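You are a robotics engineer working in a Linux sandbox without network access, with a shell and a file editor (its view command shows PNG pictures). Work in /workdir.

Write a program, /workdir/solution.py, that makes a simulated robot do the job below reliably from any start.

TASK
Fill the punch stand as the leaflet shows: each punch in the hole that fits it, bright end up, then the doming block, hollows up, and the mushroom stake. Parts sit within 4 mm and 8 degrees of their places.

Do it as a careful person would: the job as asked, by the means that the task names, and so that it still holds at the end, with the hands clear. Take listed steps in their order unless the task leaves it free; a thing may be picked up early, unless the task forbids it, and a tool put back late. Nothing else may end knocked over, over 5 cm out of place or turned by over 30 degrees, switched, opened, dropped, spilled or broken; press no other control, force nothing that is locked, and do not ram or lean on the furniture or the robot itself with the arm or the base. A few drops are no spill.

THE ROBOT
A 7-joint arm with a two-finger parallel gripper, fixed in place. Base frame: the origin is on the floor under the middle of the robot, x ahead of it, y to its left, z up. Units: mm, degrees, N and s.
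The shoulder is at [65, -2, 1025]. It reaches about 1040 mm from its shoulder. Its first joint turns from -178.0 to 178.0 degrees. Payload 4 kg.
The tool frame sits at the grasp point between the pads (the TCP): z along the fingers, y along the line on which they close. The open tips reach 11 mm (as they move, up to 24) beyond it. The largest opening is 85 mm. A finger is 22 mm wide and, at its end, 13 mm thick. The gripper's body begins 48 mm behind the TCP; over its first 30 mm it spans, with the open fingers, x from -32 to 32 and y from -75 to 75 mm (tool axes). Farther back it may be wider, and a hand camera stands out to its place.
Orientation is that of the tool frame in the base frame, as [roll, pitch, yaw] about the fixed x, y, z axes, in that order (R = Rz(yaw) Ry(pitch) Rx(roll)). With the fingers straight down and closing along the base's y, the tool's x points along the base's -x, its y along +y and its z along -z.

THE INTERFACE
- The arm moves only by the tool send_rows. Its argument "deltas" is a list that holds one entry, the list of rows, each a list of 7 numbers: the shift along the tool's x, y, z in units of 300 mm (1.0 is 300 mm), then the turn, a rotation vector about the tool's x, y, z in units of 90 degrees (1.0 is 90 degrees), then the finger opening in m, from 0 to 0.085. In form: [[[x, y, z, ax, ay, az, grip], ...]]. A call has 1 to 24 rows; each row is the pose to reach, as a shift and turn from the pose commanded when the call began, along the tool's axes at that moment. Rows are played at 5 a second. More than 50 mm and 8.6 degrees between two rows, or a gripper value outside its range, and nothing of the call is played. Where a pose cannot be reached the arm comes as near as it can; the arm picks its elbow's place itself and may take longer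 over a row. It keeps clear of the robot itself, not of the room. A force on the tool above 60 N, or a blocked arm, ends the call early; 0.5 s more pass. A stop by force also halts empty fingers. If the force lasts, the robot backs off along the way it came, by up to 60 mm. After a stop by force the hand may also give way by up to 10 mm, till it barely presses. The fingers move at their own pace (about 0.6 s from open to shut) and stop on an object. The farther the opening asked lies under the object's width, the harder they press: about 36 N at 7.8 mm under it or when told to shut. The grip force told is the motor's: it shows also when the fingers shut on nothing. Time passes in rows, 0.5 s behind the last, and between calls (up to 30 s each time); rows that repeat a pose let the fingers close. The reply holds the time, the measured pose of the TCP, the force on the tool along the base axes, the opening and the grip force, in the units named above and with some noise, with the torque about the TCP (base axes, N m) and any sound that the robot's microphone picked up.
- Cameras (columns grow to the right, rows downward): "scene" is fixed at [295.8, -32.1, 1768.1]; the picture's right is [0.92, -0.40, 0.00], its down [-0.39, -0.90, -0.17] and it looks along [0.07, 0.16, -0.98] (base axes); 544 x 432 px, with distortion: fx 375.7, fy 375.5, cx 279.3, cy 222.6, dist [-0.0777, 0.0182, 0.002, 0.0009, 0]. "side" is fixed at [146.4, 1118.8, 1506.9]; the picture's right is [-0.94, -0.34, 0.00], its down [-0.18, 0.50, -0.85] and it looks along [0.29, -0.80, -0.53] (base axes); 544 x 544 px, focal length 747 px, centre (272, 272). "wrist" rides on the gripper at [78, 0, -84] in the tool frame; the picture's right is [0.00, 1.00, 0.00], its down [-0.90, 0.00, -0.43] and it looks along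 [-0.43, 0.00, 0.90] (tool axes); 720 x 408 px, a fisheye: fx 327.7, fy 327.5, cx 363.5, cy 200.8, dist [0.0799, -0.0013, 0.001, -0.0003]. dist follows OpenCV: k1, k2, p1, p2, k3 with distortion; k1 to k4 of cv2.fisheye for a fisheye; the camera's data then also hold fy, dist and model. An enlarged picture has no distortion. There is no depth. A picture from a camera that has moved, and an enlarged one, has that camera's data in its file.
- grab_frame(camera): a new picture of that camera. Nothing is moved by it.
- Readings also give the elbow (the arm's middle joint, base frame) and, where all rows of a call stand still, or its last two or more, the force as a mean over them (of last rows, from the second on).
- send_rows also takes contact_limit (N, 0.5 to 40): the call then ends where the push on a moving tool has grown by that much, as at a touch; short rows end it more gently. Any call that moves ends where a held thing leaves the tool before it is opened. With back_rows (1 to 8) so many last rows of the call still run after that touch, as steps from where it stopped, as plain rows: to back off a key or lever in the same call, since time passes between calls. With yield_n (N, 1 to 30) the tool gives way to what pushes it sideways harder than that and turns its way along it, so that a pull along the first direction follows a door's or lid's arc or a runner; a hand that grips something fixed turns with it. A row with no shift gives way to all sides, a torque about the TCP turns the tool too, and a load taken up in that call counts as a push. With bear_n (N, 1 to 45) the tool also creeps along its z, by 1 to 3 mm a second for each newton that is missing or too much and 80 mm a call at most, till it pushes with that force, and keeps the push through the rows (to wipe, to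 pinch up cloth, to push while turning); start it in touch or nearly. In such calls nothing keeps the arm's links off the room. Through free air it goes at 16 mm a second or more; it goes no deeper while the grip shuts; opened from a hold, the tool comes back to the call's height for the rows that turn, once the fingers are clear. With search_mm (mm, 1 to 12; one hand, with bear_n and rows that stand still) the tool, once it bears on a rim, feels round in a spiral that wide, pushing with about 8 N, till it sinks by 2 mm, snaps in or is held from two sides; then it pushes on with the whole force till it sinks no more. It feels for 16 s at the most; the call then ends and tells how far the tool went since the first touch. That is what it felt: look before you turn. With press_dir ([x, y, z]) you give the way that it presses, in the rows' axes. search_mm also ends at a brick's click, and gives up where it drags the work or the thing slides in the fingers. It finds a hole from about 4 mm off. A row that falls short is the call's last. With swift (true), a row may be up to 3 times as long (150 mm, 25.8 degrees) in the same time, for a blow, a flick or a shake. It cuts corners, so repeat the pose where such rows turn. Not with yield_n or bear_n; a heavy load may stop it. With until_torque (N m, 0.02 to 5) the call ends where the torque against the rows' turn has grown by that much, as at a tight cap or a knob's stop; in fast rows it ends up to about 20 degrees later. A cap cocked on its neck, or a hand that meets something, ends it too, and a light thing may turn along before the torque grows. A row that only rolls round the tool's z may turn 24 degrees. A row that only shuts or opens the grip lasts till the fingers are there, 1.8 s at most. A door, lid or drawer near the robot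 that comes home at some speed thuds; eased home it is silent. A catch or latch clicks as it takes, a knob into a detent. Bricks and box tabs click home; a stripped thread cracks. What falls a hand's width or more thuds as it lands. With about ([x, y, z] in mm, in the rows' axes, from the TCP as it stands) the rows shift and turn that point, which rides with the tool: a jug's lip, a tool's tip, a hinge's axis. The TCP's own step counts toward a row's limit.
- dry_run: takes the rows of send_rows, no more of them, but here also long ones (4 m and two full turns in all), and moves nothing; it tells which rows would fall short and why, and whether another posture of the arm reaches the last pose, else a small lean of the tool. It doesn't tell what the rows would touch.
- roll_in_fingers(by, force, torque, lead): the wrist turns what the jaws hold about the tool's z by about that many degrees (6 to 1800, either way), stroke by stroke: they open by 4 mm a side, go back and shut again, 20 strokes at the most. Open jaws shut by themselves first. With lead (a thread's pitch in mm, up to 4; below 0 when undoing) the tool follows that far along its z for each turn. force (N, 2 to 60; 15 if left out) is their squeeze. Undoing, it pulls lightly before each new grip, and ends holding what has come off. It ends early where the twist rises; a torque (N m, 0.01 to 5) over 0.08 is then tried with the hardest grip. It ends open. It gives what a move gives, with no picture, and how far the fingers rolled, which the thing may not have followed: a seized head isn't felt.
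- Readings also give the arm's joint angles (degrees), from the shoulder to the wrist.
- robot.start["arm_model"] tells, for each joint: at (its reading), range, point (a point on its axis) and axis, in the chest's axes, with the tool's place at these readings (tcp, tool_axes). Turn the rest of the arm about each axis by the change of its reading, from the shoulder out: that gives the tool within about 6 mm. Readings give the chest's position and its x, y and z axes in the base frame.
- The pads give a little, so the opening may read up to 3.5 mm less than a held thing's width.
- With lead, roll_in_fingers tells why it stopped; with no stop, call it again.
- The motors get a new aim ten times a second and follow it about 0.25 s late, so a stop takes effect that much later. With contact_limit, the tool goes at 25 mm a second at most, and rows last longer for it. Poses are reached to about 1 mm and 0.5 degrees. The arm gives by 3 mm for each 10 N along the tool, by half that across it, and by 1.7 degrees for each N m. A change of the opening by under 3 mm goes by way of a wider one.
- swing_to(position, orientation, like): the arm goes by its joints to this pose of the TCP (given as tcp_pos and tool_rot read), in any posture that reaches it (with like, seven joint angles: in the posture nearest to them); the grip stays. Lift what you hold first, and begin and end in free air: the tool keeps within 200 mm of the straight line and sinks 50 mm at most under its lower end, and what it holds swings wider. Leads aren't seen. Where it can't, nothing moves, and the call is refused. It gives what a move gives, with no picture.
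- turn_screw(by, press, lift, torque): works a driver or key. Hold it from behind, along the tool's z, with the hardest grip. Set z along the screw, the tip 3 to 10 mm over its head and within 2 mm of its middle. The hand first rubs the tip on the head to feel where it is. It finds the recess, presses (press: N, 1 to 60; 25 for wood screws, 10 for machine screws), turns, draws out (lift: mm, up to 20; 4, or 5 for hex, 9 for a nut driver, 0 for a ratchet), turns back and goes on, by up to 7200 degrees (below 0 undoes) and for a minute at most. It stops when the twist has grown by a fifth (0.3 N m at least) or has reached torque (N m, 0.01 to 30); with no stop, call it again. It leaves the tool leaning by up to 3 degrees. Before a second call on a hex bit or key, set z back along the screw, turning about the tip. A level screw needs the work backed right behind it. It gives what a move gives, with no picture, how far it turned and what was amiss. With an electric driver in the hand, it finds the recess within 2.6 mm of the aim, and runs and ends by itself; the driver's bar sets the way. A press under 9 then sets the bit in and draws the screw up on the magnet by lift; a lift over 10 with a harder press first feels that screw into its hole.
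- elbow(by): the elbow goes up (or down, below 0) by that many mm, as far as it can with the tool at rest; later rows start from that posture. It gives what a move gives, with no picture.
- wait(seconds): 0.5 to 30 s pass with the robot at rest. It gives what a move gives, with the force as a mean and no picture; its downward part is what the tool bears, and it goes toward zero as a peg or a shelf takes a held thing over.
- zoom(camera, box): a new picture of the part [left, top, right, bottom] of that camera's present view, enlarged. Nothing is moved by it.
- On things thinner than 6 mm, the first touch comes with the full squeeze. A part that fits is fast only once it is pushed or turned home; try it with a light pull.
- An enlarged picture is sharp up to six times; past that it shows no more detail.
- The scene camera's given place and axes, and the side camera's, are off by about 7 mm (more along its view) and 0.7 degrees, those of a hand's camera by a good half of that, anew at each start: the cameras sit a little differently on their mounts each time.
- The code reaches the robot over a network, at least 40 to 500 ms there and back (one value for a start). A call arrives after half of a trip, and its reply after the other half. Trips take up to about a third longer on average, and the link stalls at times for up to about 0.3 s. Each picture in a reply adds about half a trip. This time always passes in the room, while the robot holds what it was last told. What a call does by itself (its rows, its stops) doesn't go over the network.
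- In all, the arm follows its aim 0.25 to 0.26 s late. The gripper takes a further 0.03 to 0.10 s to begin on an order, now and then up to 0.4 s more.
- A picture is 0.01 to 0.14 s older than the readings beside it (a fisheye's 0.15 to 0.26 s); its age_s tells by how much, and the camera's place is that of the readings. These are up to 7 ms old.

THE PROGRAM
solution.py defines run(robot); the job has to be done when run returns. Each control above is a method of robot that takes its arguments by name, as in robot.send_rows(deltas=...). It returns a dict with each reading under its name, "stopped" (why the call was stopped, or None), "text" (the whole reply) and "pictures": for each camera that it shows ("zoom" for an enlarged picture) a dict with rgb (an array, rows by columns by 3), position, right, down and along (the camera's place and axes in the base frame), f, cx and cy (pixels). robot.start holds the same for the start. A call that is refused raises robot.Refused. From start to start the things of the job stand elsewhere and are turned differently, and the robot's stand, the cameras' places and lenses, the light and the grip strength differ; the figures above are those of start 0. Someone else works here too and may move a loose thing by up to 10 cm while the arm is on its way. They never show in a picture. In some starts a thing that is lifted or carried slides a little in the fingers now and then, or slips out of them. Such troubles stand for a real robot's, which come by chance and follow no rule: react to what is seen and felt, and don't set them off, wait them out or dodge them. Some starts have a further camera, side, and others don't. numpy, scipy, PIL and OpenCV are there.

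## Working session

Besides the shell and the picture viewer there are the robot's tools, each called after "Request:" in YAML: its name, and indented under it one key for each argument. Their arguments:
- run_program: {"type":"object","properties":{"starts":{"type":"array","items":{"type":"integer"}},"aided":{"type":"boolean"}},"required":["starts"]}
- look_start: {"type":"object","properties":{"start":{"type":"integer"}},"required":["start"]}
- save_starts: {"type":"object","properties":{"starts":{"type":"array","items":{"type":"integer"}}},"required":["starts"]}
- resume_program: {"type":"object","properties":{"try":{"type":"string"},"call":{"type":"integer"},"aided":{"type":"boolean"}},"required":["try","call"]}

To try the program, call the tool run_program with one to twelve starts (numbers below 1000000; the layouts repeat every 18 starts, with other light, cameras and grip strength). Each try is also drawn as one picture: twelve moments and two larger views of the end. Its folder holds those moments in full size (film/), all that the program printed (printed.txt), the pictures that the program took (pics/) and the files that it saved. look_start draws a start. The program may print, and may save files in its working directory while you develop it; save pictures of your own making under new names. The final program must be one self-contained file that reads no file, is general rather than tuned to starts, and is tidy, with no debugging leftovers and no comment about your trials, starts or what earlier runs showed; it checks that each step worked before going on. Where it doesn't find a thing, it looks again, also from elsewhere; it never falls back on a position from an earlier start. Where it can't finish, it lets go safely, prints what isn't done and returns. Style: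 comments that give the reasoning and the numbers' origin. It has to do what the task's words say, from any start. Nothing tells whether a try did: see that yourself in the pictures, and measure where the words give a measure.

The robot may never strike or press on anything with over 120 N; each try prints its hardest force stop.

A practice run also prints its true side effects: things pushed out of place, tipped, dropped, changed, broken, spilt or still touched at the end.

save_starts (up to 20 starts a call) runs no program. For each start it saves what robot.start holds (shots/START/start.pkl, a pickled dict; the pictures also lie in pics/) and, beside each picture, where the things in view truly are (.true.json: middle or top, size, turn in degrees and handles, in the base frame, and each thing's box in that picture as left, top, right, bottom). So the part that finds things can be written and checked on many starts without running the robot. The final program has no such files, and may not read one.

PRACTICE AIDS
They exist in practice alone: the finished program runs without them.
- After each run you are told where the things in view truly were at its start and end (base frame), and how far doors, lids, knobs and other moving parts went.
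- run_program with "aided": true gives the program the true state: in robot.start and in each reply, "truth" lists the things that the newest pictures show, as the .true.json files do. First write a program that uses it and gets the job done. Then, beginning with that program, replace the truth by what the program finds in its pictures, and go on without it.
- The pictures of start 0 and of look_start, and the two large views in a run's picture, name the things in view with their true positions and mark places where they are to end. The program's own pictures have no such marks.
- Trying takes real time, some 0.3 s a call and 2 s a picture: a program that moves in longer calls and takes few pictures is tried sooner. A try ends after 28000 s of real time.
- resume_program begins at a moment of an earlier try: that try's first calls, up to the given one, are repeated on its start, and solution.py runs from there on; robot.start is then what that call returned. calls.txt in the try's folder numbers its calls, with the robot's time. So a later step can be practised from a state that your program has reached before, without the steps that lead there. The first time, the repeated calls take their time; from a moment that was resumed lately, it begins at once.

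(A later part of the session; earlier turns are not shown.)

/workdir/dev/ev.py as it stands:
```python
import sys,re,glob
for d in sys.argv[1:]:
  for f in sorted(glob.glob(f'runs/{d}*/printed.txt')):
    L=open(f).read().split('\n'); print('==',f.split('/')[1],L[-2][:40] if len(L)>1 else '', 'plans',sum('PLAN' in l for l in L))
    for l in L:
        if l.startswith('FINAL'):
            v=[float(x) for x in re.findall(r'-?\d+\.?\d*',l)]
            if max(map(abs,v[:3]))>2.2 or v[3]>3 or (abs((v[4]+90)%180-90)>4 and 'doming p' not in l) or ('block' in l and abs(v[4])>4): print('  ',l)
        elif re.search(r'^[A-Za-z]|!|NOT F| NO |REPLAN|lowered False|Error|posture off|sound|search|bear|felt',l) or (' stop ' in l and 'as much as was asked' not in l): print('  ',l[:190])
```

Request:
run_program:
  starts: [37,38,41,46,49,50]
  aided: true

```text
start 37: the program ran to its end; ended at 1309 s after 548 calls; force stops 0; side effects: none; picture: runs/010_start37/film.png
truly, at the start (base frame, mm): medium doming punch middle [507.0, 528.0, 767.0], turned -90.0 degrees; narrow liner middle [494.0, 481.0, 763.0], turned 90.0 degrees; broad planisher middle [502.0, 433.0, 763.0], turned -90.0 degrees; tiny doming punch middle [503.0, 384.0, 764.0], turned -90.0 degrees; wide liner middle [502.0, 19.0, 765.0], turned -90.0 degrees; big doming punch middle [489.0, -31.0, 769.0], turned 90.0 degrees; slim planisher middle [500.0, -77.0, 762.0], turned -90.0 degrees; small doming punch middle [489.0, -126.0, 765.0], turned 90.0 degrees; doming block middle [408.0, 412.0, 758.0], turned 79.0 degrees; mushroom stake middle [647.0, -28.0, 791.0], turned -90.0 degrees; punch stand middle [527.0, 202.0, 767.0], turned -90.0 degrees; green work board middle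 [552.0, 202.0, 749.0], turned -90.0 degrees
truly, at the end (base frame, mm): medium doming punch middle [573.0, 177.0, 810.0], turned 22.0 degrees; narrow liner middle [528.0, 293.0, 806.0], turned -89.0 degrees; broad planisher middle [528.0, 127.0, 809.0], turned -90.0 degrees; tiny doming punch middle [574.0, 287.0, 806.0], turned -117.0 degrees; wide liner middle [527.0, 243.0, 809.0], turned -90.0 degrees; big doming punch middle [574.0, 117.0, 813.0], turned -41.0 degrees; slim planisher middle [528.0, 188.0, 806.0], turned -90.0 degrees; small doming punch middle [574.0, 235.0, 808.0], turned -21.0 degrees; doming block middle [477.0, 255.0, 793.0], turned -90.0 degrees; mushroom stake middle [478.0, 148.0, 806.0], turned -90.0 degrees; punch stand middle [527.0, 202.0, 767.0], turned -90.0 degrees; green work board middle [552.0, 202.0, 749.0], turned -90.0 degrees; leaflet middle [867.0, 177.0, 863.0], turned -88.0 degrees
  lowered True short 10.0 left [ 1.   0.7 10.2] F [-0.1, -1.0, -1.2]
1259.8   confirm #70 ok 0.93 45 [ 0.6  0.1 -0. ] [-0.1  0.1 -0.1] err [-1.1 -0.4  0.7] tilt 0 yaw -90.0
1282.7 recognise #71 [526.9 202.2 815.2] 314 fits 26 s
          tiny doming  [(60, 0.9, 39), (60, 0.9, 39)] at [573.8 288.  805.7] board [22.3 85.5 60.6] axis [-0. -0.  1.] sure True err [-0.2  1.  -0.3] tilt 0 yaw -117.0
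          small doming [(47, 0.8, 29), (46, 0.8, 29)] at [574.6 233.6 807.7] board [22.9 31.  62.5] axis [-0.  0.  1.] sure True err [ 0.6 -1.4 -0.3] tilt 0 yaw -21.0
          medium domin [(47, 0.8, 39), (47, 0.8, 39)] at [573.5 177.3 809.4] board [ 21.6 -25.3  64.2] axis [-0.  0.  1.] sure True err [ 0.5  0.3 -0.6] tilt 0 yaw 22.0
          big doming p [(56, 0.79, 52), (56, 0.79, 52)] at [574.1 117.  812.5] board [ 22.  -85.5  67.3] axis [-0. -0.  1.] sure True err [ 0.1  0.  -0.5] tilt 0 yaw -41.0
          narrow liner [(52, 0.79, 36), (52, 0.79, 36)] at [527.5 293.3 806.1] board [-24.   90.9  60.9] axis [-0.  0.  1.] sure True err [-0.5  0.3  0.1] tilt 0 yaw -89.0
          wide liner [(65, 0.9, 31), (65, 0.9, 31)] at [527.  243.7 808.4] board [-24.7  41.3  63.2] axis [ 0. -0.  1.] sure True err [-0.   0.7 -0.6] tilt 0 yaw -90.0
          slim planish [(52, 0.87, 30), (52, 0.87, 30)] at [527.1 188.3 805.5] board [-24.7 -14.1  60.3] axis [ 0. -0.  1.] sure True err [-0.9  0.3 -0.5] tilt 0 yaw -90.0
          broad planis [(63, 0.83, 52), (63, 0.83, 52)] at [528.  127.  807.7] board [-24.1 -75.4  62.4] axis [ 0. -0.  1.] sure True err [-0.   0.  -1.3] tilt 0 yaw -90.0
          doming block [(180, 0.89, 158), (179, 0.89, 156)] at [476.8 255.4 792. ] board [-74.8  53.2  46.7] axis [-0. -0.  1.] sure True err [-0.2  0.4 -1. ] tilt 0 yaw -90.0
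          mushroom sta [(73, 0.72, 79), (72, 0.71, 78)] at [479.  147.4 805.4] board [-73.  -54.8  60.1] axis [-0.  0.  1.] sure True err [ 1.  -0.6 -0.6] tilt 0 yaw -90.0
The stand is filled.
FINAL tiny doming punch [ 0.  -0.5 -0.6] tilt 0 yaw -27
FINAL small doming punch [ 0.   0.8 -0.2] tilt 0 yaw 69
FINAL medium doming punch [-1.  -0.1 -0.2] tilt 0 yaw 112
FINAL big doming punch [-0.   0.2 -0.2] tilt 0 yaw 49
FINAL narrow liner [ 1.2  0.5 -0.7] tilt 0 yaw 1
FINAL wide liner [ 0.2  1.  -0.2] tilt 0 yaw 0
FINAL slim planisher [ 1.1  0.4 -0.7] tilt 0 yaw 0
FINAL broad planisher [ 1.1  0.1 -0.3] tilt 0 yaw 0
FINAL doming block [-0.   0.6  0. ] tilt 0 yaw 0
FINAL mushroom stake [ 0.9  1.  -0.5] tilt 0 yaw 0
1282.7 end, cpu 319

start 38: the program ran to its end; ended at 980 s after 485 calls; force stops 0; side effects: none; picture: runs/010_start38/film.png
truly, at the start (base frame, mm): medium doming punch middle [557.0, 477.0, 767.0], turned -90.0 degrees; narrow liner middle [545.0, 431.0, 763.0], turned 90.0 degrees; broad planisher middle [552.0, 383.0, 763.0], turned -90.0 degrees; tiny doming punch middle [553.0, 334.0, 764.0], turned -90.0 degrees; wide liner middle [552.0, -31.0, 765.0], turned -90.0 degrees; big doming punch middle [539.0, -81.0, 769.0], turned 90.0 degrees; slim planisher middle [550.0, -127.0, 762.0], turned -90.0 degrees; small doming punch middle [539.0, -176.0, 765.0], turned 90.0 degrees; doming block middle [728.0, 360.0, 758.0], turned -42.0 degrees; mushroom stake middle [697.0, -78.0, 791.0], turned -90.0 degrees
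truly, at the end (base frame, mm): medium doming punch middle [624.0, 127.0, 810.0], turned 0.0 degrees; narrow liner middle [578.0, 242.0, 806.0], turned -89.0 degrees; broad planisher middle [578.0, 77.0, 809.0], turned -90.0 degrees; tiny doming punch middle [625.0, 237.0, 806.0], turned -139.0 degrees; wide liner middle [578.0, 192.0, 809.0], turned -90.0 degrees; big doming punch middle [624.0, 67.0, 813.0], turned -41.0 degrees; slim planisher middle [578.0, 137.0, 806.0], turned -90.0 degrees; small doming punch middle [624.0, 184.0, 808.0], turned -21.0 degrees; doming block middle [527.0, 204.0, 793.0], turned -90.0 degrees; mushroom stake middle [528.0, 97.0, 806.0], turned -90.0 degrees; punch stand middle [577.0, 152.0, 767.0], turned -90.0 degrees; green work board middle [602.0, 152.0, 749.0], turned -90.0 degrees; leaflet middle [921.0, 130.0, 863.0], turned -92.0 degrees
.1 -0. ]
 928.2   lowered True short 0.0 left [ 0.3  0.4 -0.7] F [0.3, -1.6, -0.2]
 933.9   confirm #62 ok 0.76 43 [-0.6  0.3 -0.8] [-0.1 -0.1 -0. ] err [-0.9 -0.  -0.3] tilt 0 yaw -90.0
 949.8 recognise #63 [576.9 152.2 814.6] 328 fits 31 s
          tiny doming  [(68, 0.91, 44), (68, 0.91, 44)] at [624.6 237.3 806.7] board [23.  84.8 62.1] axis [ 0. -0.  1.] sure True err [-0.4  0.3  0.7] tilt 0 yaw -139.0
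          small doming [(67, 0.9, 38), (66, 0.9, 36)] at [623.8 184.2 808.1] board [22.1 31.8 63.6] axis [-0. -0.  1.] sure True err [-0.2  0.2  0.1] tilt 0 yaw -21.0
          medium domin [(60, 0.83, 36), (59, 0.82, 36)] at [623.9 127.3 809.8] board [ 22.  -25.2  65.3] axis [0. 0. 1.] sure True err [-0.1  0.3 -0.2] tilt 0 yaw 0.0
          big doming p [(80, 0.86, 64), (80, 0.86, 64)] at [624.2  67.  812.8] board [ 22.2 -85.5  68.3] axis [ 0. -0.  1.] sure True err [ 0.2 -0.  -0.2] tilt 0 yaw -41.0
          narrow liner [(72, 0.85, 41), (71, 0.84, 41)] at [578.  242.5 806.7] board [-23.5  90.1  62.1] axis [ 0. -0.  1.] sure True err [0.  0.5 0.7] tilt 0 yaw -89.0
          wide liner [(73, 0.88, 34), (72, 0.88, 34)] at [577.9 192.7 808.9] board [-23.8  40.4  64.3] axis [-0. -0.  1.] sure True err [-0.1  0.7 -0.1] tilt 0 yaw -90.0
          slim planish [(58, 0.82, 34), (57, 0.84, 30)] at [577.7 136.8 805.9] board [-24.1 -15.5  61.3] axis [0. 0. 1.] sure True err [-0.3 -0.2 -0.1] tilt 0 yaw -90.0
          broad planis [(64, 0.76, 61), (64, 0.75, 60)] at [578.3  77.2 808.4] board [-23.7 -75.2  63.9] axis [-0.  0.  1.] sure True err [ 0.3  0.2 -0.6] tilt 0 yaw -90.0
          doming block [(177, 0.87, 163), (177, 0.87, 163)] at [527.3 204.4 792.5] board [-74.4  52.2  47.9] axis [ 0. -0.  1.] sure True err [ 0.3  0.4 -0.5] tilt 0 yaw -90.0
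          mushroom sta [(55, 0.64, 71), (55, 0.64, 71)] at [528.1  97.5 805.5] board [-73.9 -54.7  61. ] axis [-0.  0.  1.] sure True err [ 0.1  0.5 -0.5] tilt 0 yaw -90.0
The stand is filled.
FINAL tiny doming punch [ 0.9 -0.5 -0.1] tilt 0 yaw -49
FINAL small doming punch [-0.1 -0.2  0.4] tilt 0 yaw 69
FINAL medium doming punch [-0.1 -0.1  0.5] tilt 0 yaw 90
FINAL big doming punch [-0.   0.2  0.5] tilt 0 yaw 49
FINAL narrow liner [ 1.  -0.5 -0.1] tilt 0 yaw 1
FINAL wide liner [1.1 0.  0.4] tilt 0 yaw 0
FINAL slim planisher [ 1.1 -0.6 -0. ] tilt 0 yaw 0
FINAL broad planisher [1.1 0.1 0.5] tilt 0 yaw 0
FINAL doming block [-0.1 -0.4  0.6] tilt 0 yaw 0
FINAL mushroom stake [0.9 0.  0.3] tilt 0 yaw 0
 949.8 end, cpu 215

start 41: the program ran to its end; ended at 1147 s after 453 calls; force stops 0; side effects: none; picture: runs/010_start41/film.png
truly, at the start (base frame, mm): medium doming punch middle [507.0, 428.0, 767.0], turned -90.0 degrees; narrow liner middle [494.0, 381.0, 763.0], turned 90.0 degrees; broad planisher middle [502.0, 333.0, 763.0], turned -90.0 degrees; tiny doming punch middle [503.0, 284.0, 764.0], turned -90.0 degrees; wide liner middle [502.0, -81.0, 765.0], turned -90.0 degrees; big doming punch middle [489.0, -131.0, 769.0], turned 90.0 degrees; slim planisher middle [500.0, -177.0, 762.0], turned -90.0 degrees; small doming punch middle [489.0, -226.0, 765.0], turned 90.0 degrees; doming block middle [707.0, 159.0, 758.0], turned -156.0 degrees; mushroom stake middle [647.0, -128.0, 791.0], turned -90.0 degrees; blue name plate middle [517.0, 605.0, 766.0], turned -90.0 degrees; red name plate middle [565.0, 605.0, 766.0], turned -90.0 degrees; punch stand middle [527.0, 102.0, 767.0], turned -90.0 degrees
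truly, at the end (base frame, mm): medium doming punch middle [574.0, 77.0, 810.0], turned 2.0 degrees; narrow liner middle [528.0, 192.0, 806.0], turned -90.0 degrees; broad planisher middle [528.0, 27.0, 809.0], turned -90.0 degrees; tiny doming punch middle [573.0, 187.0, 806.0], turned -139.0 degrees; wide liner middle [527.0, 142.0, 809.0], turned -90.0 degrees; big doming punch middle [573.0, 18.0, 813.0], turned -41.0 degrees; slim planisher middle [528.0, 87.0, 806.0], turned -90.0 degrees; small doming punch middle [573.0, 134.0, 808.0], turned -40.0 degrees; doming block middle [478.0, 155.0, 793.0], turned -90.0 degrees; mushroom stake middle [477.0, 47.0, 806.0], turned -90.0 degrees; punch stand middle [527.0, 102.0, 767.0], turned -90.0 degrees; green work board middle [552.0, 102.0, 749.0], turned -90.0 degrees; leaflet middle [859.0, 29.0, 863.0], turned -89.0 degrees
097.3   lowered True short 0.0 left [ 0.5  0.3 -0.8] F [2.5, 0.4, -1.0]
1104.0   confirm #58 ok 0.71 37 [-0.1  0.6 -0.6] [-0.1 -0.  -0. ] err [-0.1  0.3  0.1] tilt 0 yaw -90.0
1115.8 recognise #59 [526.7 102.5 815. ] 326 fits 35 s
          tiny doming  [(46, 0.83, 41), (45, 0.83, 41)] at [573.6 187.4 805.9] board [22.2 84.9 60.9] axis [ 0. -0.  1.] sure True err [ 0.6  0.4 -0.1] tilt 0 yaw -139.0
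          small doming [(47, 0.8, 34), (47, 0.8, 34)] at [572.6 135.3 807.2] board [21.  32.7 62.2] axis [ 0. -0.  1.] sure True err [-0.4  1.3 -0.8] tilt 0 yaw -40.0
          medium domin [(54, 0.8, 39), (53, 0.79, 39)] at [573.1  77.7 809.6] board [ 21.4 -24.9  64.7] axis [ 0. -0.  1.] sure True err [-0.9  0.7 -0.4] tilt 0 yaw 2.0
          big doming p [(86, 0.86, 62), (86, 0.85, 62)] at [573.1  18.5 812.5] board [ 21.2 -84.   67.6] axis [ 0. -0.  1.] sure True err [ 0.1  0.5 -0.5] tilt 0 yaw -41.0
          narrow liner [(39, 0.76, 36), (38, 0.76, 35)] at [527.5 192.6 805.7] board [-23.9  90.1  60.6] axis [0. 0. 1.] sure True err [-0.5  0.6 -0.3] tilt 0 yaw -90.0
          wide liner [(53, 0.85, 32), (53, 0.85, 32)] at [528.  141.4 807.5] board [-23.5  39.   62.5] axis [-0.  0.  1.] sure True err [ 1.  -0.6 -1.5] tilt 0 yaw -90.0
          slim planish [(47, 0.83, 22), (47, 0.83, 22)] at [528.7  86.2 806.3] board [-22.9 -16.2  61.3] axis [-0.  0.  1.] sure True err [ 0.7 -0.8  0.3] tilt 0 yaw -90.0
          broad planis [(86, 0.86, 63), (86, 0.86, 63)] at [527.9  27.1 808.2] board [-23.9 -75.3  63.4] axis [-0.  0.  1.] sure True err [-0.1  0.1 -0.8] tilt 0 yaw -90.0
          doming block [(186, 0.85, 157), (186, 0.85, 157)] at [477.5 155.4 792.7] board [-73.9  53.1  47.7] axis [-0. -0.  1.] sure True err [-0.5  0.4 -0.3] tilt 0 yaw -90.0
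          mushroom sta [(72, 0.69, 79), (72, 0.69, 79)] at [477.3  47.7 805.2] board [-74.5 -54.6  60.3] axis [-0. -0.  1.] sure True err [ 0.3  0.7 -0.8] tilt 0 yaw -90.0
The stand is filled.
FINAL tiny doming punch [-0.9 -0.8 -0.5] tilt 0 yaw -49
FINAL small doming punch [-0.9 -0.5  0.1] tilt 0 yaw 50
FINAL medium doming punch [ 0.1 -0.4  0.1] tilt 0 yaw 92
FINAL big doming punch [-0.9  0.9  0.2] tilt 0 yaw 49
FINAL narrow liner [ 1.3 -0.8 -0.5] tilt 0 yaw 0
FINAL wide liner [ 0.3 -0.3  0. ] tilt 0 yaw 0
FINAL slim planisher [ 1.3 -0.9 -0.4] tilt 0 yaw 0
FINAL broad planisher [ 1.3 -0.2  0.1] tilt 0 yaw 0
FINAL doming block [1.1 0.3 0.2] tilt 0 yaw 0
FINAL mushroom stake [ 0.1 -0.3 -0.1] tilt 0 yaw 0
1115.8 end, cpu 249

start 46: the program ran to its end; ended at 1046 s after 485 calls; force stops 0; side effects: none; picture: runs/010_start46/film.png
truly, at the start (base frame, mm): medium doming punch middle [304.0, 555.0, 767.0], turned -45.0 degrees; narrow liner middle [328.0, 513.0, 763.0], turned 135.0 degrees; broad planisher middle [367.0, 484.0, 763.0], turned -45.0 degrees; tiny doming punch middle [402.0, 450.0, 764.0], turned -45.0 degrees; wide liner middle [660.0, 192.0, 765.0], turned -45.0 degrees; big doming punch middle [686.0, 147.0, 769.0], turned 135.0 degrees; slim planisher middle [726.0, 122.0, 762.0], turned -45.0 degrees; small doming punch middle [753.0, 79.0, 765.0], turned 135.0 degrees; doming block middle [502.0, 615.0, 758.0], turned 158.0 degrees; mushroom stake middle [795.0, 261.0, 791.0], turned -45.0 degrees; punch stand middle [548.0, 339.0, 767.0], turned -45.0 degrees
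truly, at the end (base frame, mm): medium doming punch middle [599.0, 355.0, 810.0], turned -14.0 degrees; narrow liner middle [485.0, 403.0, 806.0], turned -45.0 degrees; broad planisher middle [602.0, 286.0, 809.0], turned -45.0 degrees; tiny doming punch middle [522.0, 432.0, 806.0], turned -113.0 degrees; wide liner middle [520.0, 367.0, 809.0], turned -45.0 degrees; big doming punch middle [642.0, 311.0, 813.0], turned -18.0 degrees; slim planisher middle [560.0, 329.0, 806.0], turned -45.0 degrees; small doming punch middle [559.0, 395.0, 808.0], turned 4.0 degrees; doming block middle [476.0, 341.0, 793.0], turned -45.0 degrees; mushroom stake middle [552.0, 265.0, 806.0], turned -45.0 degrees; punch stand middle [548.0, 339.0, 767.0], turned -45.0 degrees; green work board middle [566.0, 356.0, 749.0], turned -45.0 degrees; leaflet middle [803.0, 557.0, 863.0], turned -43.0 degrees
0.2  0. ]
 995.3   lowered True short 0.0 left [-0.3 -0.2  0.8] F [-1.1, -0.2, 3.2]
1001.6   confirm #65 ok 0.75 48 [0.1 0.3 0.1] [-0.  0.  0.] err [ 0.4 -0.5 -0.1] tilt 0 yaw -45.0
1018.3 recognise #66 [548.6 338.8 814.7] 276 fits 27 s
          tiny doming  [(65, 0.91, 44), (65, 0.91, 44)] at [521.9 432.4 806.3] board [22.6 85.2 61.7] axis [-0. -0.  1.] sure True err [-0.1  0.4  0.3] tilt 0 yaw -113.0
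          small doming [(67, 0.88, 41), (67, 0.88, 40)] at [559.  393.1 808. ] board [20.9 31.2 63.3] axis [0. 0. 1.] sure True err [ 0.  -1.9 -0. ] tilt 0 yaw 4.0
          medium domin [(61, 0.82, 40), (61, 0.81, 40)] at [599.8 354.6 809.9] board [ 22.4 -24.9  65.2] axis [-0.  0.  1.] sure True err [ 0.8 -0.4 -0.1] tilt 0 yaw -14.0
          big doming p [(85, 0.87, 68), (85, 0.87, 68)] at [642.2 311.2 813.1] board [ 21.6 -85.6  68.4] axis [ 0. -0.  1.] sure True err [0.2 0.2 0.1] tilt 0 yaw -18.0
          narrow liner [(77, 0.87, 45), (77, 0.87, 45)] at [485.5 402.8 806.3] board [-24.   90.1  61.7] axis [0. 0. 1.] sure True err [ 0.5 -0.2  0.3] tilt 0 yaw -45.0
          wide liner [(78, 0.91, 38), (78, 0.9, 38)] at [520.9 366.9 808.7] board [-24.6  39.7  64.1] axis [-0. -0.  1.] sure True err [ 0.9 -0.1 -0.3] tilt 0 yaw -45.0
          slim planish [(53, 0.79, 30), (52, 0.79, 29)] at [560.  329.1 806.4] board [-23.7 -14.7  61.7] axis [-0.  0.  1.] sure True err [-0.   0.1  0.4] tilt 0 yaw -45.0
          broad planis [(71, 0.8, 60), (71, 0.8, 60)] at [602.9 286.2 808.7] board [-23.9 -75.4  64. ] axis [-0. -0.  1.] sure True err [ 0.9  0.2 -0.3] tilt 0 yaw -45.0
          doming block [(180, 0.88, 165), (180, 0.88, 165)] at [476.7 341.2 792.3] board [-73.9  52.9  47.6] axis [ 0. -0.  1.] sure True err [ 0.7  0.2 -0.7] tilt 0 yaw -45.0
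          mushroom sta [(65, 0.68, 74), (65, 0.68, 74)] at [552.4 264.4 805.6] board [-75.  -54.9  60.9] axis [-0. -0.  1.] sure True err [ 0.4 -0.6 -0.4] tilt 0 yaw -45.0
The stand is filled.
FINAL tiny doming punch [ 0.3 -0.5 -0.1] tilt 0 yaw -68
FINAL small doming punch [-0.4  0.2  0.4] tilt 0 yaw 49
FINAL medium doming punch [-0.7  0.6  0.3] tilt 0 yaw 31
FINAL big doming punch [-0.3 -0.7  0.3] tilt 0 yaw 27
FINAL narrow liner [ 0.2  0.3 -0.1] tilt 0 yaw 0
FINAL wide liner [-0.5  0.1  0.4] tilt 0 yaw 0
FINAL slim planisher [ 1.1  0.5 -0.2] tilt 0 yaw 0
FINAL broad planisher [0.2 0.4 0.3] tilt 0 yaw 0
FINAL doming block [-0.5  0.4  0.6] tilt 0 yaw 0
FINAL mushroom stake [-0.4  0.5  0.1] tilt 0 yaw 0
1018.3 end, cpu 245

start 49: the program ran to its end; ended at 323 s after 113 calls; force stops 0; side effects: ps small doming is still touched; picture: runs/010_start49/film.png
truly, at the start (base frame, mm): medium doming punch middle [407.0, 528.0, 767.0], turned -90.0 degrees; narrow liner middle [394.0, 481.0, 763.0], turned 90.0 degrees; broad planisher middle [402.0, 433.0, 763.0], turned -90.0 degrees; tiny doming punch middle [403.0, 384.0, 764.0], turned -90.0 degrees; wide liner middle [402.0, 19.0, 765.0], turned -90.0 degrees; big doming punch middle [389.0, -31.0, 769.0], turned 90.0 degrees; slim planisher middle [400.0, -77.0, 762.0], turned -90.0 degrees; small doming punch middle [389.0, -126.0, 765.0], turned 90.0 degrees; doming block middle [459.0, 599.0, 743.0], turned 5.0 degrees; mushroom stake middle [547.0, -28.0, 791.0], turned -90.0 degrees; punch stand middle [427.0, 202.0, 767.0], turned -90.0 degrees; green work board middle [452.0, 202.0, 749.0], turned -90.0 degrees; leaflet middle [760.0, 212.0, 863.0], turned -88.0 degrees
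truly, at the end (base frame, mm): medium doming punch middle [407.0, 528.0, 767.0], turned -90.0 degrees; narrow liner middle [394.0, 481.0, 763.0], turned 90.0 degrees; broad planisher middle [402.0, 433.0, 763.0], turned -90.0 degrees; tiny doming punch middle [474.0, 287.0, 806.0], turned -117.0 degrees; wide liner middle [402.0, 19.0, 765.0], turned -90.0 degrees; big doming punch middle [389.0, -31.0, 769.0], turned 90.0 degrees; slim planisher middle [400.0, -77.0, 762.0], turned -90.0 degrees; small doming punch middle [474.0, 234.0, 846.0], turned 19.0 degrees; doming block middle [459.0, 599.0, 743.0], turned 5.0 degrees; mushroom stake middle [547.0, -28.0, 791.0], turned -90.0 degrees; punch stand middle [427.0, 202.0, 767.0], turned -90.0 degrees; green work board middle [452.0, 202.0, 749.0], turned -90.0 degrees; leaflet middle [760.0, 212.0, 863.0], turned -88.0 degrees
)
    ~~~~^^^^^^^^^^^^^^^^^^^^^
  File "solution.py", line 1430, in seat
    hints = self.convey(part, leg)
  File "solution.py", line 1393, in convey
    self.put(part, leg)
    ~~~~~~~~^^^^^^^^^^^
  File "solution.py", line 1354, in put
    leg = self.aim(part, leg)
  File "solution.py", line 1324, in aim
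    if leg.seated and not followed and not eyes.stand_is_in_place(view):
                                           ~~~~~~~~~~~~~~~~~~~~~~^^^^^^
  File "solution.py", line 1481, in <lambda>
    setattr(cls, name, lambda self, *a, **k: f(old, self, *a, **k))
                                             ~^^^^^^^^^^^^^^^^^^^^
  File "solution.py", line 1528, in _
    r = old(self, view); m = LAST[-1][1]; P('  stand', 'ok' if r else 'NO', round(float(m.quality), 2), round(m.support), difference(self.planner.stand, m.pose)[0]); return r
  File "solution.py", line 1120, in stand_is_in_place
    match = fit(self.stand, self.planner.stand, [view], 2, (1, 1, 0.1, 0.01, 0.01, 0.3), self.planner.screens())
  File "solution.py", line 1508, in fit
    m = _fit(shape, *a, **k); LAST.append((shape, m)); return m
  File "solution.py", line 973, in fit
    local, push, offset, strength = view.measure(shape, pose, radius, screens)
                                    ~~~~~~~~~~~~^^^^^^^^^^^^^^^^^^^^^^^^^^^^^^
  File "solution.py", line 941, in measure
    points, normals = self.contour(shape, pose)
                      ~~~~~~~~~~~~^^^^^^^^^^^^^
  File "solution.py", line 919, in contour
    return np.vstack(points), np.vstack(normals)
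           ~~~~~~~~~^^^^^^^^
    return _nx.concatenate(arrs, 0, dtype=dtype, casting=casting)
           ~~~~~~~~~~~~~~~^^^^^^^^^^^^^^^^^^^^^^^^^^^^^^^^^^^^^^^
ValueError: need at least one array to concatenate

FINAL tiny doming punch [-0.1 -0.8 -0.1] tilt 0 yaw -27
FINAL small doming punch [-0.1 -0.5 38.4] tilt 0 yaw 109
FINAL medium doming punch [-67.1 350.6 -42.6] tilt 90 yaw 0
FINAL big doming punch [ -85.1 -148.1  -43.6] tilt 90 yaw -180
FINAL narrow liner [-33.  188.1 -43.2] tilt 90 yaw -180
FINAL wide liner [ -25.  -223.3  -43.6] tilt 90 yaw 0
FINAL slim planisher [ -27.  -265.   -44.1] tilt 90 yaw 0
FINAL broad planisher [-24.9 305.7 -45.6] tilt 90 yaw 0
FINAL doming block [ 81.8 344.2 -49.4] tilt 0 yaw 95
FINAL mushroom stake [ 169.9 -175.3  -14.8] tilt 0 yaw 0
 322.4 end, cpu 136

start 50: the program ran to its end; ended at 1092 s after 504 calls; force stops 0; side effects: none; picture: runs/010_start50/film.png
truly, at the start (base frame, mm): medium doming punch middle [767.0, 49.0, 767.0], turned -135.0 degrees; narrow liner middle [725.0, 26.0, 763.0], turned 45.0 degrees; broad planisher middle [696.0, -14.0, 763.0], turned -135.0 degrees; tiny doming punch middle [663.0, -49.0, 764.0], turned -135.0 degrees; wide liner middle [404.0, -306.0, 765.0], turned -135.0 degrees; big doming punch middle [359.0, -332.0, 769.0], turned 45.0 degrees; slim planisher middle [334.0, -372.0, 762.0], turned -135.0 degrees; small doming punch middle [291.0, -399.0, 765.0], turned 45.0 degrees; doming block middle [609.0, -337.0, 758.0], turned -138.0 degrees; mushroom stake middle [473.0, -442.0, 791.0], turned -135.0 degrees
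truly, at the end (base frame, mm): medium doming punch middle [567.0, -246.0, 810.0], turned -23.0 degrees; narrow liner middle [615.0, -131.0, 806.0], turned -135.0 degrees; broad planisher middle [499.0, -248.0, 809.0], turned -135.0 degrees; tiny doming punch middle [644.0, -167.0, 806.0], turned -163.0 degrees; wide liner middle [580.0, -167.0, 809.0], turned -135.0 degrees; big doming punch middle [524.0, -288.0, 813.0], turned -86.0 degrees; slim planisher middle [541.0, -206.0, 806.0], turned -134.0 degrees; small doming punch middle [607.0, -205.0, 808.0], turned -66.0 degrees; doming block middle [552.0, -123.0, 793.0], turned -135.0 degrees; mushroom stake middle [477.0, -199.0, 806.0], turned -137.0 degrees; punch stand middle [551.0, -195.0, 767.0], turned -135.0 degrees; green work board middle [568.0, -212.0, 749.0], turned -135.0 degrees
2  0.2 -1. ] F [-0.1, 2.5, 1.7]
1049.6   confirm #67 ok 0.71 36 [ 0.4  0.3 -0.8] [-0.2  0.2 -0. ] err [-0.6  0.9  0.4] tilt 0 yaw -137.0
1064.9 recognise #68 [ 550.7 -194.2  815.2] 274 fits 27 s
          tiny doming  [(68, 0.92, 43), (67, 0.92, 43)] at [ 644.2 -166.8  807. ] board [22.1 85.3 61.7] axis [-0. -0.  1.] sure True err [0.2 0.2 1. ] tilt 0 yaw -163.0
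          small doming [(57, 0.86, 37), (57, 0.86, 37)] at [ 606.3 -203.   808.6] board [20.7 32.8 63.4] axis [ 0. -0.  1.] sure True err [-0.7  2.   0.6] tilt 0 yaw -66.0
          medium domin [(67, 0.88, 39), (67, 0.88, 39)] at [ 566.7 -245.1  810.5] board [ 22.2 -24.9  65.3] axis [-0.  0.  1.] sure True err [-0.3  0.9  0.5] tilt 0 yaw -23.0
          big doming p [(85, 0.89, 65), (84, 0.88, 64)] at [ 524.3 -287.3  813.3] board [ 22.  -84.7  68.1] axis [ 0. -0.  1.] sure True err [0.3 0.7 0.3] tilt 0 yaw -86.0
          narrow liner [(55, 0.81, 33), (49, 0.75, 41)] at [ 614.8 -130.4  806.6] board [-24.5  90.4  61.4] axis [ 0. -0.  1.] sure True err [-0.2  0.6  0.6] tilt 0 yaw -135.0
          wide liner [(67, 0.86, 35), (67, 0.86, 35)] at [ 579.6 -166.7  809.5] board [-23.8  39.8  64.3] axis [0. 0. 1.] sure True err [-0.4  0.3  0.5] tilt 0 yaw -135.0
          slim planish [(58, 0.81, 30), (58, 0.8, 31)] at [ 540.8 -205.9  806.9] board [-23.7 -15.3  61.7] axis [-0. -0.  1.] sure True err [-0.2  0.1  0.9] tilt 0 yaw -134.0
          broad planis [(81, 0.86, 56), (81, 0.86, 56)] at [ 498.4 -247.7  809.1] board [-24.3 -74.9  63.9] axis [-0.  0.  1.] sure True err [-0.6  0.3  0.1] tilt 0 yaw -135.0
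          doming block [(191, 0.87, 165), (191, 0.87, 165)] at [ 552.5 -122.1  793. ] board [-74.5  52.4  47.8] axis [ 0. -0.  1.] sure True err [0.5 0.9 0. ] tilt 0 yaw -135.0
          mushroom sta [(59, 0.66, 75), (58, 0.65, 74)] at [ 476.9 -198.5  806.1] board [-74.2 -55.1  60.9] axis [-0.  0.  1.] sure True err [-0.1  0.5  0.1] tilt 0 yaw -137.0
The stand is filled.
FINAL tiny doming punch [-0.3  0.1 -0.7] tilt 0 yaw -28
FINAL small doming punch [ 0.3 -0.2 -0.2] tilt 0 yaw 69
FINAL medium doming punch [ 0.6 -0.8 -0.2] tilt 0 yaw 112
FINAL big doming punch [ 0.2 -0.1 -0.1] tilt 0 yaw 49
FINAL narrow liner [ 0.5 -0.7 -0.7] tilt 0 yaw 0
FINAL wide liner [ 1.2 -1.  -0.2] tilt 0 yaw 0
FINAL slim planisher [ 0.6 -1.5 -0.7] tilt 0 yaw 1
FINAL broad planisher [ 1.5 -0.5 -0.2] tilt 0 yaw 0
FINAL doming block [-0.3 -1.   0. ] tilt 0 yaw 0
FINAL mushroom stake [ 0.6 -0.9 -0.4] tilt 0 yaw -2
1064.9 end, cpu 293
```

```bash
cd /workdir && python3 dev/ev.py 010_start3 010_start41 010_start46 010_start5 | cut -c1-200; grep -h "PLAN" runs/010_start49/printed.txt | cut -c1-200
```

```text
== 010_start37 1282.7 end, cpu 319 plans 15
    490.3   ! Refusal swing_to swing_to was refused (it found no way there; nothing moved) since 490.3 [508.5, 3.2, 882.5] [-38.  25. -37. 130.  78.   1.  84.] [-41.  33. -30. 128.  85. -22.  5
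   wide liner: the arm cannot take it anywhere from where it is
   wide liner: the arm cannot take it anywhere from where it is
   The stand is filled.
== 010_start38  949.8 end, cpu 215 plans 14
   broad planisher: the arm cannot take it anywhere from where it is
   broad planisher: the arm cannot take it anywhere from where it is
   The stand is filled.
== 010_start41 1115.8 end, cpu 249 plans 13
    825.9   stop send_rows stopped in row 4: it sank and bears again, or is held from two sides; the commanded pose is now the measured o [511.6, 86.8, 816.1] F [0.0, 0.2, 0.8] e the first touc
   broad planisher: the arm cannot take it anywhere from where it is
   broad planisher: the arm cannot take it anywhere from where it is
   The stand is filled.
== 010_start46 1018.3 end, cpu 245 plans 15
   slim planisher: the arm cannot take it anywhere from where it is
   slim planisher: the arm cannot take it anywhere from where it is
    779.0   stop send_rows stopped in row 4: it sank and bears again, or is held from two sides; the commanded pose is now the measured o [590.0, 276.0, 809.3] F [-0.5, 1.0, 1.0]  the first tou
    904.9   ! Slip send_rows it slipped out of the fingers since 902.1 [446.5, 547.9, 798.2] [55. 63.  2. 48. -3. 69. 82.] [] 
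   doming block: it slipped out of the fingers
   The stand is filled.
== 010_start50 1064.9 end, cpu 293 plans 16
   medium doming punch: the arm cannot take it anywhere from where it is
   medium doming punch: the arm cannot take it anywhere from where it is
   narrow liner: the arm cannot take it anywhere from where it is
   narrow liner: the arm cannot take it anywhere from where it is
   wide liner: the arm cannot take it anywhere from where it is
   wide liner: the arm cannot take it anywhere from where it is
    611.3   confirm #39 NO 0.4 -1 [ 1.4 -0.4  1.2] [ 0.2  0.1 -0.1] err [-0.5 -0.6  1.2] tilt 90 yaw -135.0
   slim planisher: it does not seem to lie as it did
    687.8   ! Slip swing_to it slipped out of the fingers since 685.6 [585.2, -115.6, 903.3] [-4. 41.  9. 74. -1. 70. 78.] [-4. 41.  9. 74. -0. 70. 78.] [587.459844644977, -112.46936146899753, 
   slim planisher: it slipped out of the fingers
    748.2 REPLAN slim planisher REST (0, 90, False, 26) tip [-2.3 44.7] cost 2.3 short 0.0 [  5.  69.   2.  31.  -2.  79. 132.] [  8.  64.   4.  42.   0.  71. 129.] 8 s
   The stand is filled.
 223.8 PLAN tiny doming punch seat (0, 72, False, False) tip [ 9.6 34.5] cost 0.6 short 6.0 [ 42.  51.   5.  70. -16.  74. -32.] [  74.   62.    8.   90.   60.   78. -151.] 2 s
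 284.4 PLAN small doming punch seat (0, 72, True, False) tip [ 9.6 34.5] cost 1.4 short 6.0 [-82.  53. -84. 138.  84.  49. -58.] [-25.  75. -43.  77. -20.  75. -53.] 0 s
```

```bash
cd /workdir && f() { grep -v "^          \|stand ok\|lifted\|FINAL" runs/$1/printed.txt | cut -c1-$3 | sed -n "$2"; }; echo 37; grep -n "PLAN\|cannot" runs/010_start37/printed.txt | cut -c1-170; echo 50;  grep "PLAN\|cannot" runs/010_start50/printed.txt | cut -c1-170; echo; grep -B4 -A3 "sank" runs/010_start41/printed.txt runs/010_start46/printed.txt -h | cut -c1-420
```

```text
37
16: 220.2 PLAN tiny doming punch seat (0, 72, False, False) tip [ 9.6 34.5] cost 0.6 short 6.0 [ 33.  63.  -4.  42.  -7.  89. -34.] [  56.   66.   -7.   80.   76.   85. -
23: 278.3 PLAN small doming punch seat (0, 68, False, False) tip [ 8.9 34.2] cost 0.7 short 10.0 [ -3.  27.  27. 131. 100. -22. 102.] [ -4.  57.   5. 102.  94. -73. -23.]
30: 340.0 PLAN medium doming punch REST (0, 90, False, 26) tip [16. 37.] cost 0.3 short 0.0 [ 46.  65. -14.  38.  13.  78. -55.] [ 47.  67. -10.  40.  10.  74. 126.] 3 s
37: 412.2 PLAN medium doming punch seat (0, 64, False, False) tip [ 8.2 37.9] cost 0.5 short 2.0 [62. 51. -3. 73. 36. 49. 94.] [-13.  62.  -4.  78. -55.  81. 141.] 2 s
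44: 458.0 PLAN big doming punch seat (0, 72, False, False) tip [ 9.6 40.5] cost 0.2 short 0.0 [-42.  34. -50. 127.  69.  27. 119.] [-33.  58. -14. 116.  89. -60.  -7.] 1 
52: 517.9 PLAN narrow liner seat (0, 72, False, False) tip [ 6.6 38.5] cost 0.2 short 2.0 [  52.   47.   -6.   79. -155.  -45.  -73.] [ 57.  57.  -7. 127. -61. -79.   0.]
59: 580.2 PLAN wide liner seat (0, 72, False, False) tip [ 9.6 38.5] cost 0.1 short 2.0 [ 10.  46.  15.  81. -11.  72.   7.] [ 48.  58. -11. 134. -54. -86.  -4.] 2 s
64:wide liner: the arm cannot take it anywhere from where it is
65:wide liner: the arm cannot take it anywhere from where it is
69: 663.0 PLAN slim planisher REST (0, 90, False, 30) tip [13. 41.] cost 0.0 short 0.0 [  1.  34.  14. 105.  -9.  42.  17.] [ 51.  65.   2.  41.  -2.  73. 131.] 7 s
77: 724.1 PLAN slim planisher seat (0, 35, False, False) tip [ 1.  28.3] cost 1.2 short 8.0 [73. 59. -7. 86. 81. 59. 43.] [  29.   29.   -7.  126.  105.   23. -134.] 2 s
84: 778.4 PLAN broad planisher REST (0, 120, False, 46, 'spare') tip [-1.5 55.5] cost 3.0 short 2.0 [ 59.  44.  -2.  91.  46.  40. -94.] [ 23.  76.  -6.  26. -22.  89. 11
91: 845.4 PLAN broad planisher seat (0, 35, True, False) tip [-7.  36.3] cost 4.8 short 0.0 [  60.   79.  -11.   35.   62.   93. -123.] [ 19.  26.  -8. 133. 120.  20.  38
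107: 935.4 PLAN doming block seat (0, 0, False) tip [0. 7.] cost 0.0 short 4.0 [ 52.  43.   3.  84.  -2.  53. 121.] [ 36.  38.   8.  95.  -6.  47. -26.] 1 s
114:1011.8 PLAN mushroom stake seat (90, 0, True) tip [ 0. 62.] cost 0.0 short 0.0 [ 3. 44. 10. 69. -6. 67.  6.] [ 26.  28.   9. 101.  -5.  51. -14.] 2 s
132:1072.5 PLAN slim planisher REST (90, 24, True, False) tip [-0.  40.5] cost 1.2 short 4.0 [36. 47. -2. 72. 22. 77. 44.] [  73.   66.   -5.   84.   92.   66. -146.] 6 s
141:1201.3 PLAN slim planisher seat (270, 24, True, False) tip [-0.  32.5] cost 1.0 short 10.0 [  77.   65.   -7.   86.   89.   69. -147.] [32. 47. -4. 77. 24. 73. 44.] 2
50
 194.9 PLAN tiny doming punch seat (0, 72, False, False) tip [ 9.6 34.5] cost 0.6 short 6.0 [-13.  68.  -7.  33.  -5.  95. -36.] [  10.   67.   -7.   76.   77.   85. -144
 241.8 PLAN small doming punch seat (0, 68, False, False) tip [ 8.9 34.2] cost 0.7 short 10.0 [-44.  28.  29. 127. 104. -23.  93.] [-49.  57.   5.  99.  94. -72. -26.] 2 
 295.3 PLAN medium doming punch REST (0, 90, False, 26) tip [16. 37.] cost 0.3 short 0.0 [ 10.  69.  26.  29. 156. -85. 137.] [ 11.  70.  27.  32. 154. -81. -42.] 3 s
medium doming punch: the arm cannot take it anywhere from where it is
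medium doming punch: the arm cannot take it anywhere from where it is
 359.1 PLAN medium doming punch seat (0, 64, False, False) tip [ 8.2 35.9] cost 0.6 short 4.0 [17. 53. -1. 68. 32. 50. 99.] [-57.  63.  -4.  73. -55.  82. 138.] 2 s
 407.3 PLAN big doming punch seat (0, 72, False, False) tip [12.6 40.5] cost 0.0 short 0.0 [-84.  35. -48. 124.  68.  27. 119.] [-75.  58. -14. 113.  88. -60.  -9.] 2 s
 455.0 PLAN narrow liner seat (0, 72, False, False) tip [ 6.6 38.5] cost 0.2 short 2.0 [   5.   48.   -7.   77. -155.  -44.  -71.] [  9.  57.  -8. 124. -59. -78.   3.] 1 
narrow liner: the arm cannot take it anywhere from where it is
narrow liner: the arm cannot take it anywhere from where it is
 523.2 PLAN wide liner seat (0, 72, False, False) tip [ 9.6 38.5] cost 0.1 short 2.0 [ -64.   57.  -45.   74. -149.  -81.  154.] [  2.  57. -10. 132. -52. -84.  -2.] 2 s
wide liner: the arm cannot take it anywhere from where it is
wide liner: the arm cannot take it anywhere from where it is
 597.8 PLAN slim planisher REST (270, 90, False, 30) tip [ 2. 41.] cost 0.4 short 0.0 [ -30.   49.  -12.   96. -129.  -69.  121.] [  -0.   70.  -23.   31. -158.  -81.  -5
 637.8 PLAN slim planisher REST (0, 72, False, False) tip [ 6.6 38.5] cost 0.3 short 0.0 [-47.  49.  12.  74.  -8.  76.  15.] [ 17.  59.  12.  59.   5.  53. 121.] 8 s
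 703.5 PLAN slim planisher REST (0, 90, False, 26) tip [ 2. 37.] cost 2.3 short 0.0 [-10.  35.  13.  92.  -3.  56.  68.] [  5.  69.   3.  31.  -3.  80. 131.] 11 s
 748.2 REPLAN slim planisher REST (0, 90, False, 26) tip [-2.3 44.7] cost 2.3 short 0.0 [  5.  69.   2.  31.  -2.  79. 132.] [  8.  64.   4.  42.   0.  71. 129.] 8 s
 782.4 PLAN slim planisher seat (0, 35, False, False) tip [ 1.  28.3] cost 1.2 short 8.0 [ 24.  60. -11.  84.  85.  61.  43.] [ -17.   31.   -7.  123.  100.   22. -128.] 
 835.5 PLAN broad planisher REST (0, 90, False, 30) tip [13. 41.] cost 0.0 short 0.0 [ -5.  58. -14.  52.  15.  73. -52.] [ -6.  58. -13.  60.  12.  63. 129.] 2 s
 894.2 PLAN broad planisher seat (0, 35, False, False) tip [ 1.  28.3] cost 1.0 short 6.0 [ 16.  56. -17. 103.  97.  64.  30.] [ -33.   30.  -17.  128.  114.   24. -134.]
 959.7 PLAN doming block seat (0, 0, False) tip [0. 7.] cost 0.0 short 4.0 [-33.  57.  -3.  54.   3.  69. -17.] [-16.  40.  -4.  91.   3.  49. -33.] 1 s
1003.7 PLAN mushroom stake seat (0, 0, False) tip [ 0. 62.] cost 0.0 short 0.0 [-48.  48.  -1.  62.   1.  70.   2.] [-27.  30.  -2.  97.   1.  53. -21.] 2 s

 794.3   lifted w 17.2 of 16 [ 0.  -0.  -0.4] [0.  0.3 0. ]
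 806.1   grasp #42 85 q0 0.25 best 0.65 [ 0. -0.  0.] [-0.  0. -0.] w 17.2 err [-0.  -0.2  0.2] t -> err [-0.  -0.2  0.2] tilt 0 yaw -68.0
 806.1   stand ok 0.95 162 [-0.3 -0.5  0. ]
 811.9   stop send_rows stopped in row 8: the force on the tool changed by as much as was asked; the commanded pose now lies on the ro [514.2, 88.4, 839.0] F [1.5, 0.0, 1.0] 
 825.9   stop send_rows stopped in row 4: it sank and bears again, or is held from two sides; the commanded pose is now the measured o [511.6, 86.8, 816.1] F [0.0, 0.2, 0.8] e the first touch: [-2.8, -1.3, -22.8] | chest position: [0.1, 0.1, 1024.9] | chest axes: [[1.0, 0.0, 0.0], [0.0, 1.0, 0.0], [0.0, 0.0, 1.0]] | stopped in row 4: it sank and bears again, or is held from two sides; the commanded pose is now the me
 825.9   lowered True short 4.0 left [-2.1 -1.4  1.4] F [0.0, 0.2, 0.8]
 832.6   confirm #43 ok 0.77 18 [ 0.1 -1.5 -0.6] [ 0.4 -0.9  0. ] err [-1.3  0.9  0.4] tilt 0 yaw -90.0
 832.6 PLAN broad planisher REST (0, 90, False, 30) tip [13. 41.] cost 0.0 short 0.0 [ 28.  46. -17.  80.  15.  57. -49.] [ 28.  48. -16.  83.  15.  51. 131.] 3 s
--
 744.0   lifted w 21.8 of 22 [-0.4  0.  -0.2] [0.  0.4 0. ]
 760.8   grasp #49 85 q0 0.76 best 0.84 [ 3.9 -0.3  2. ] [-0.3  4.1 -0.7] w 21.8 err [ 0.  -0.   0.2] t -> err [-2.2 -2.6 -3.6] tilt 0 yaw -43.0
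 760.8   stand ok 0.83 46 [-0.8 -0.2 -0. ]
 770.5   stop send_rows stopped in row 9: the force on the tool changed by as much as was asked; the commanded pose now lies on the ro [594.1, 278.4, 834.9] F [0.5, 0.5, -1.2] 
 779.0   stop send_rows stopped in row 4: it sank and bears again, or is held from two sides; the commanded pose is now the measured o [590.0, 276.0, 809.3] F [-0.5, 1.0, 1.0]  the first touch: [-4.2, -2.0, -25.3] | chest position: [0.1, -0.1, 1024.8] | chest axes: [[1.0, 0.0, 0.0], [0.0, 1.0, 0.0], [0.0, 0.0, 1.0]] | stopped in row 4: it sank and bears again, or is held from two sides; the commanded pose is now the 
 779.0   lowered True short 0.0 left [-4.  -3.  -3.2] F [-0.5, 1.0, 1.0]
 784.9   confirm #50 ok 0.9 83 [ 0.4 -0.6 -0.1] [0.1 0.  0.1] err [-0.2 -0.4 -0.3] tilt 0 yaw -45.0
 806.9 recognise #51 [548.6 338.8 814.7] 192 fits 15 s
```

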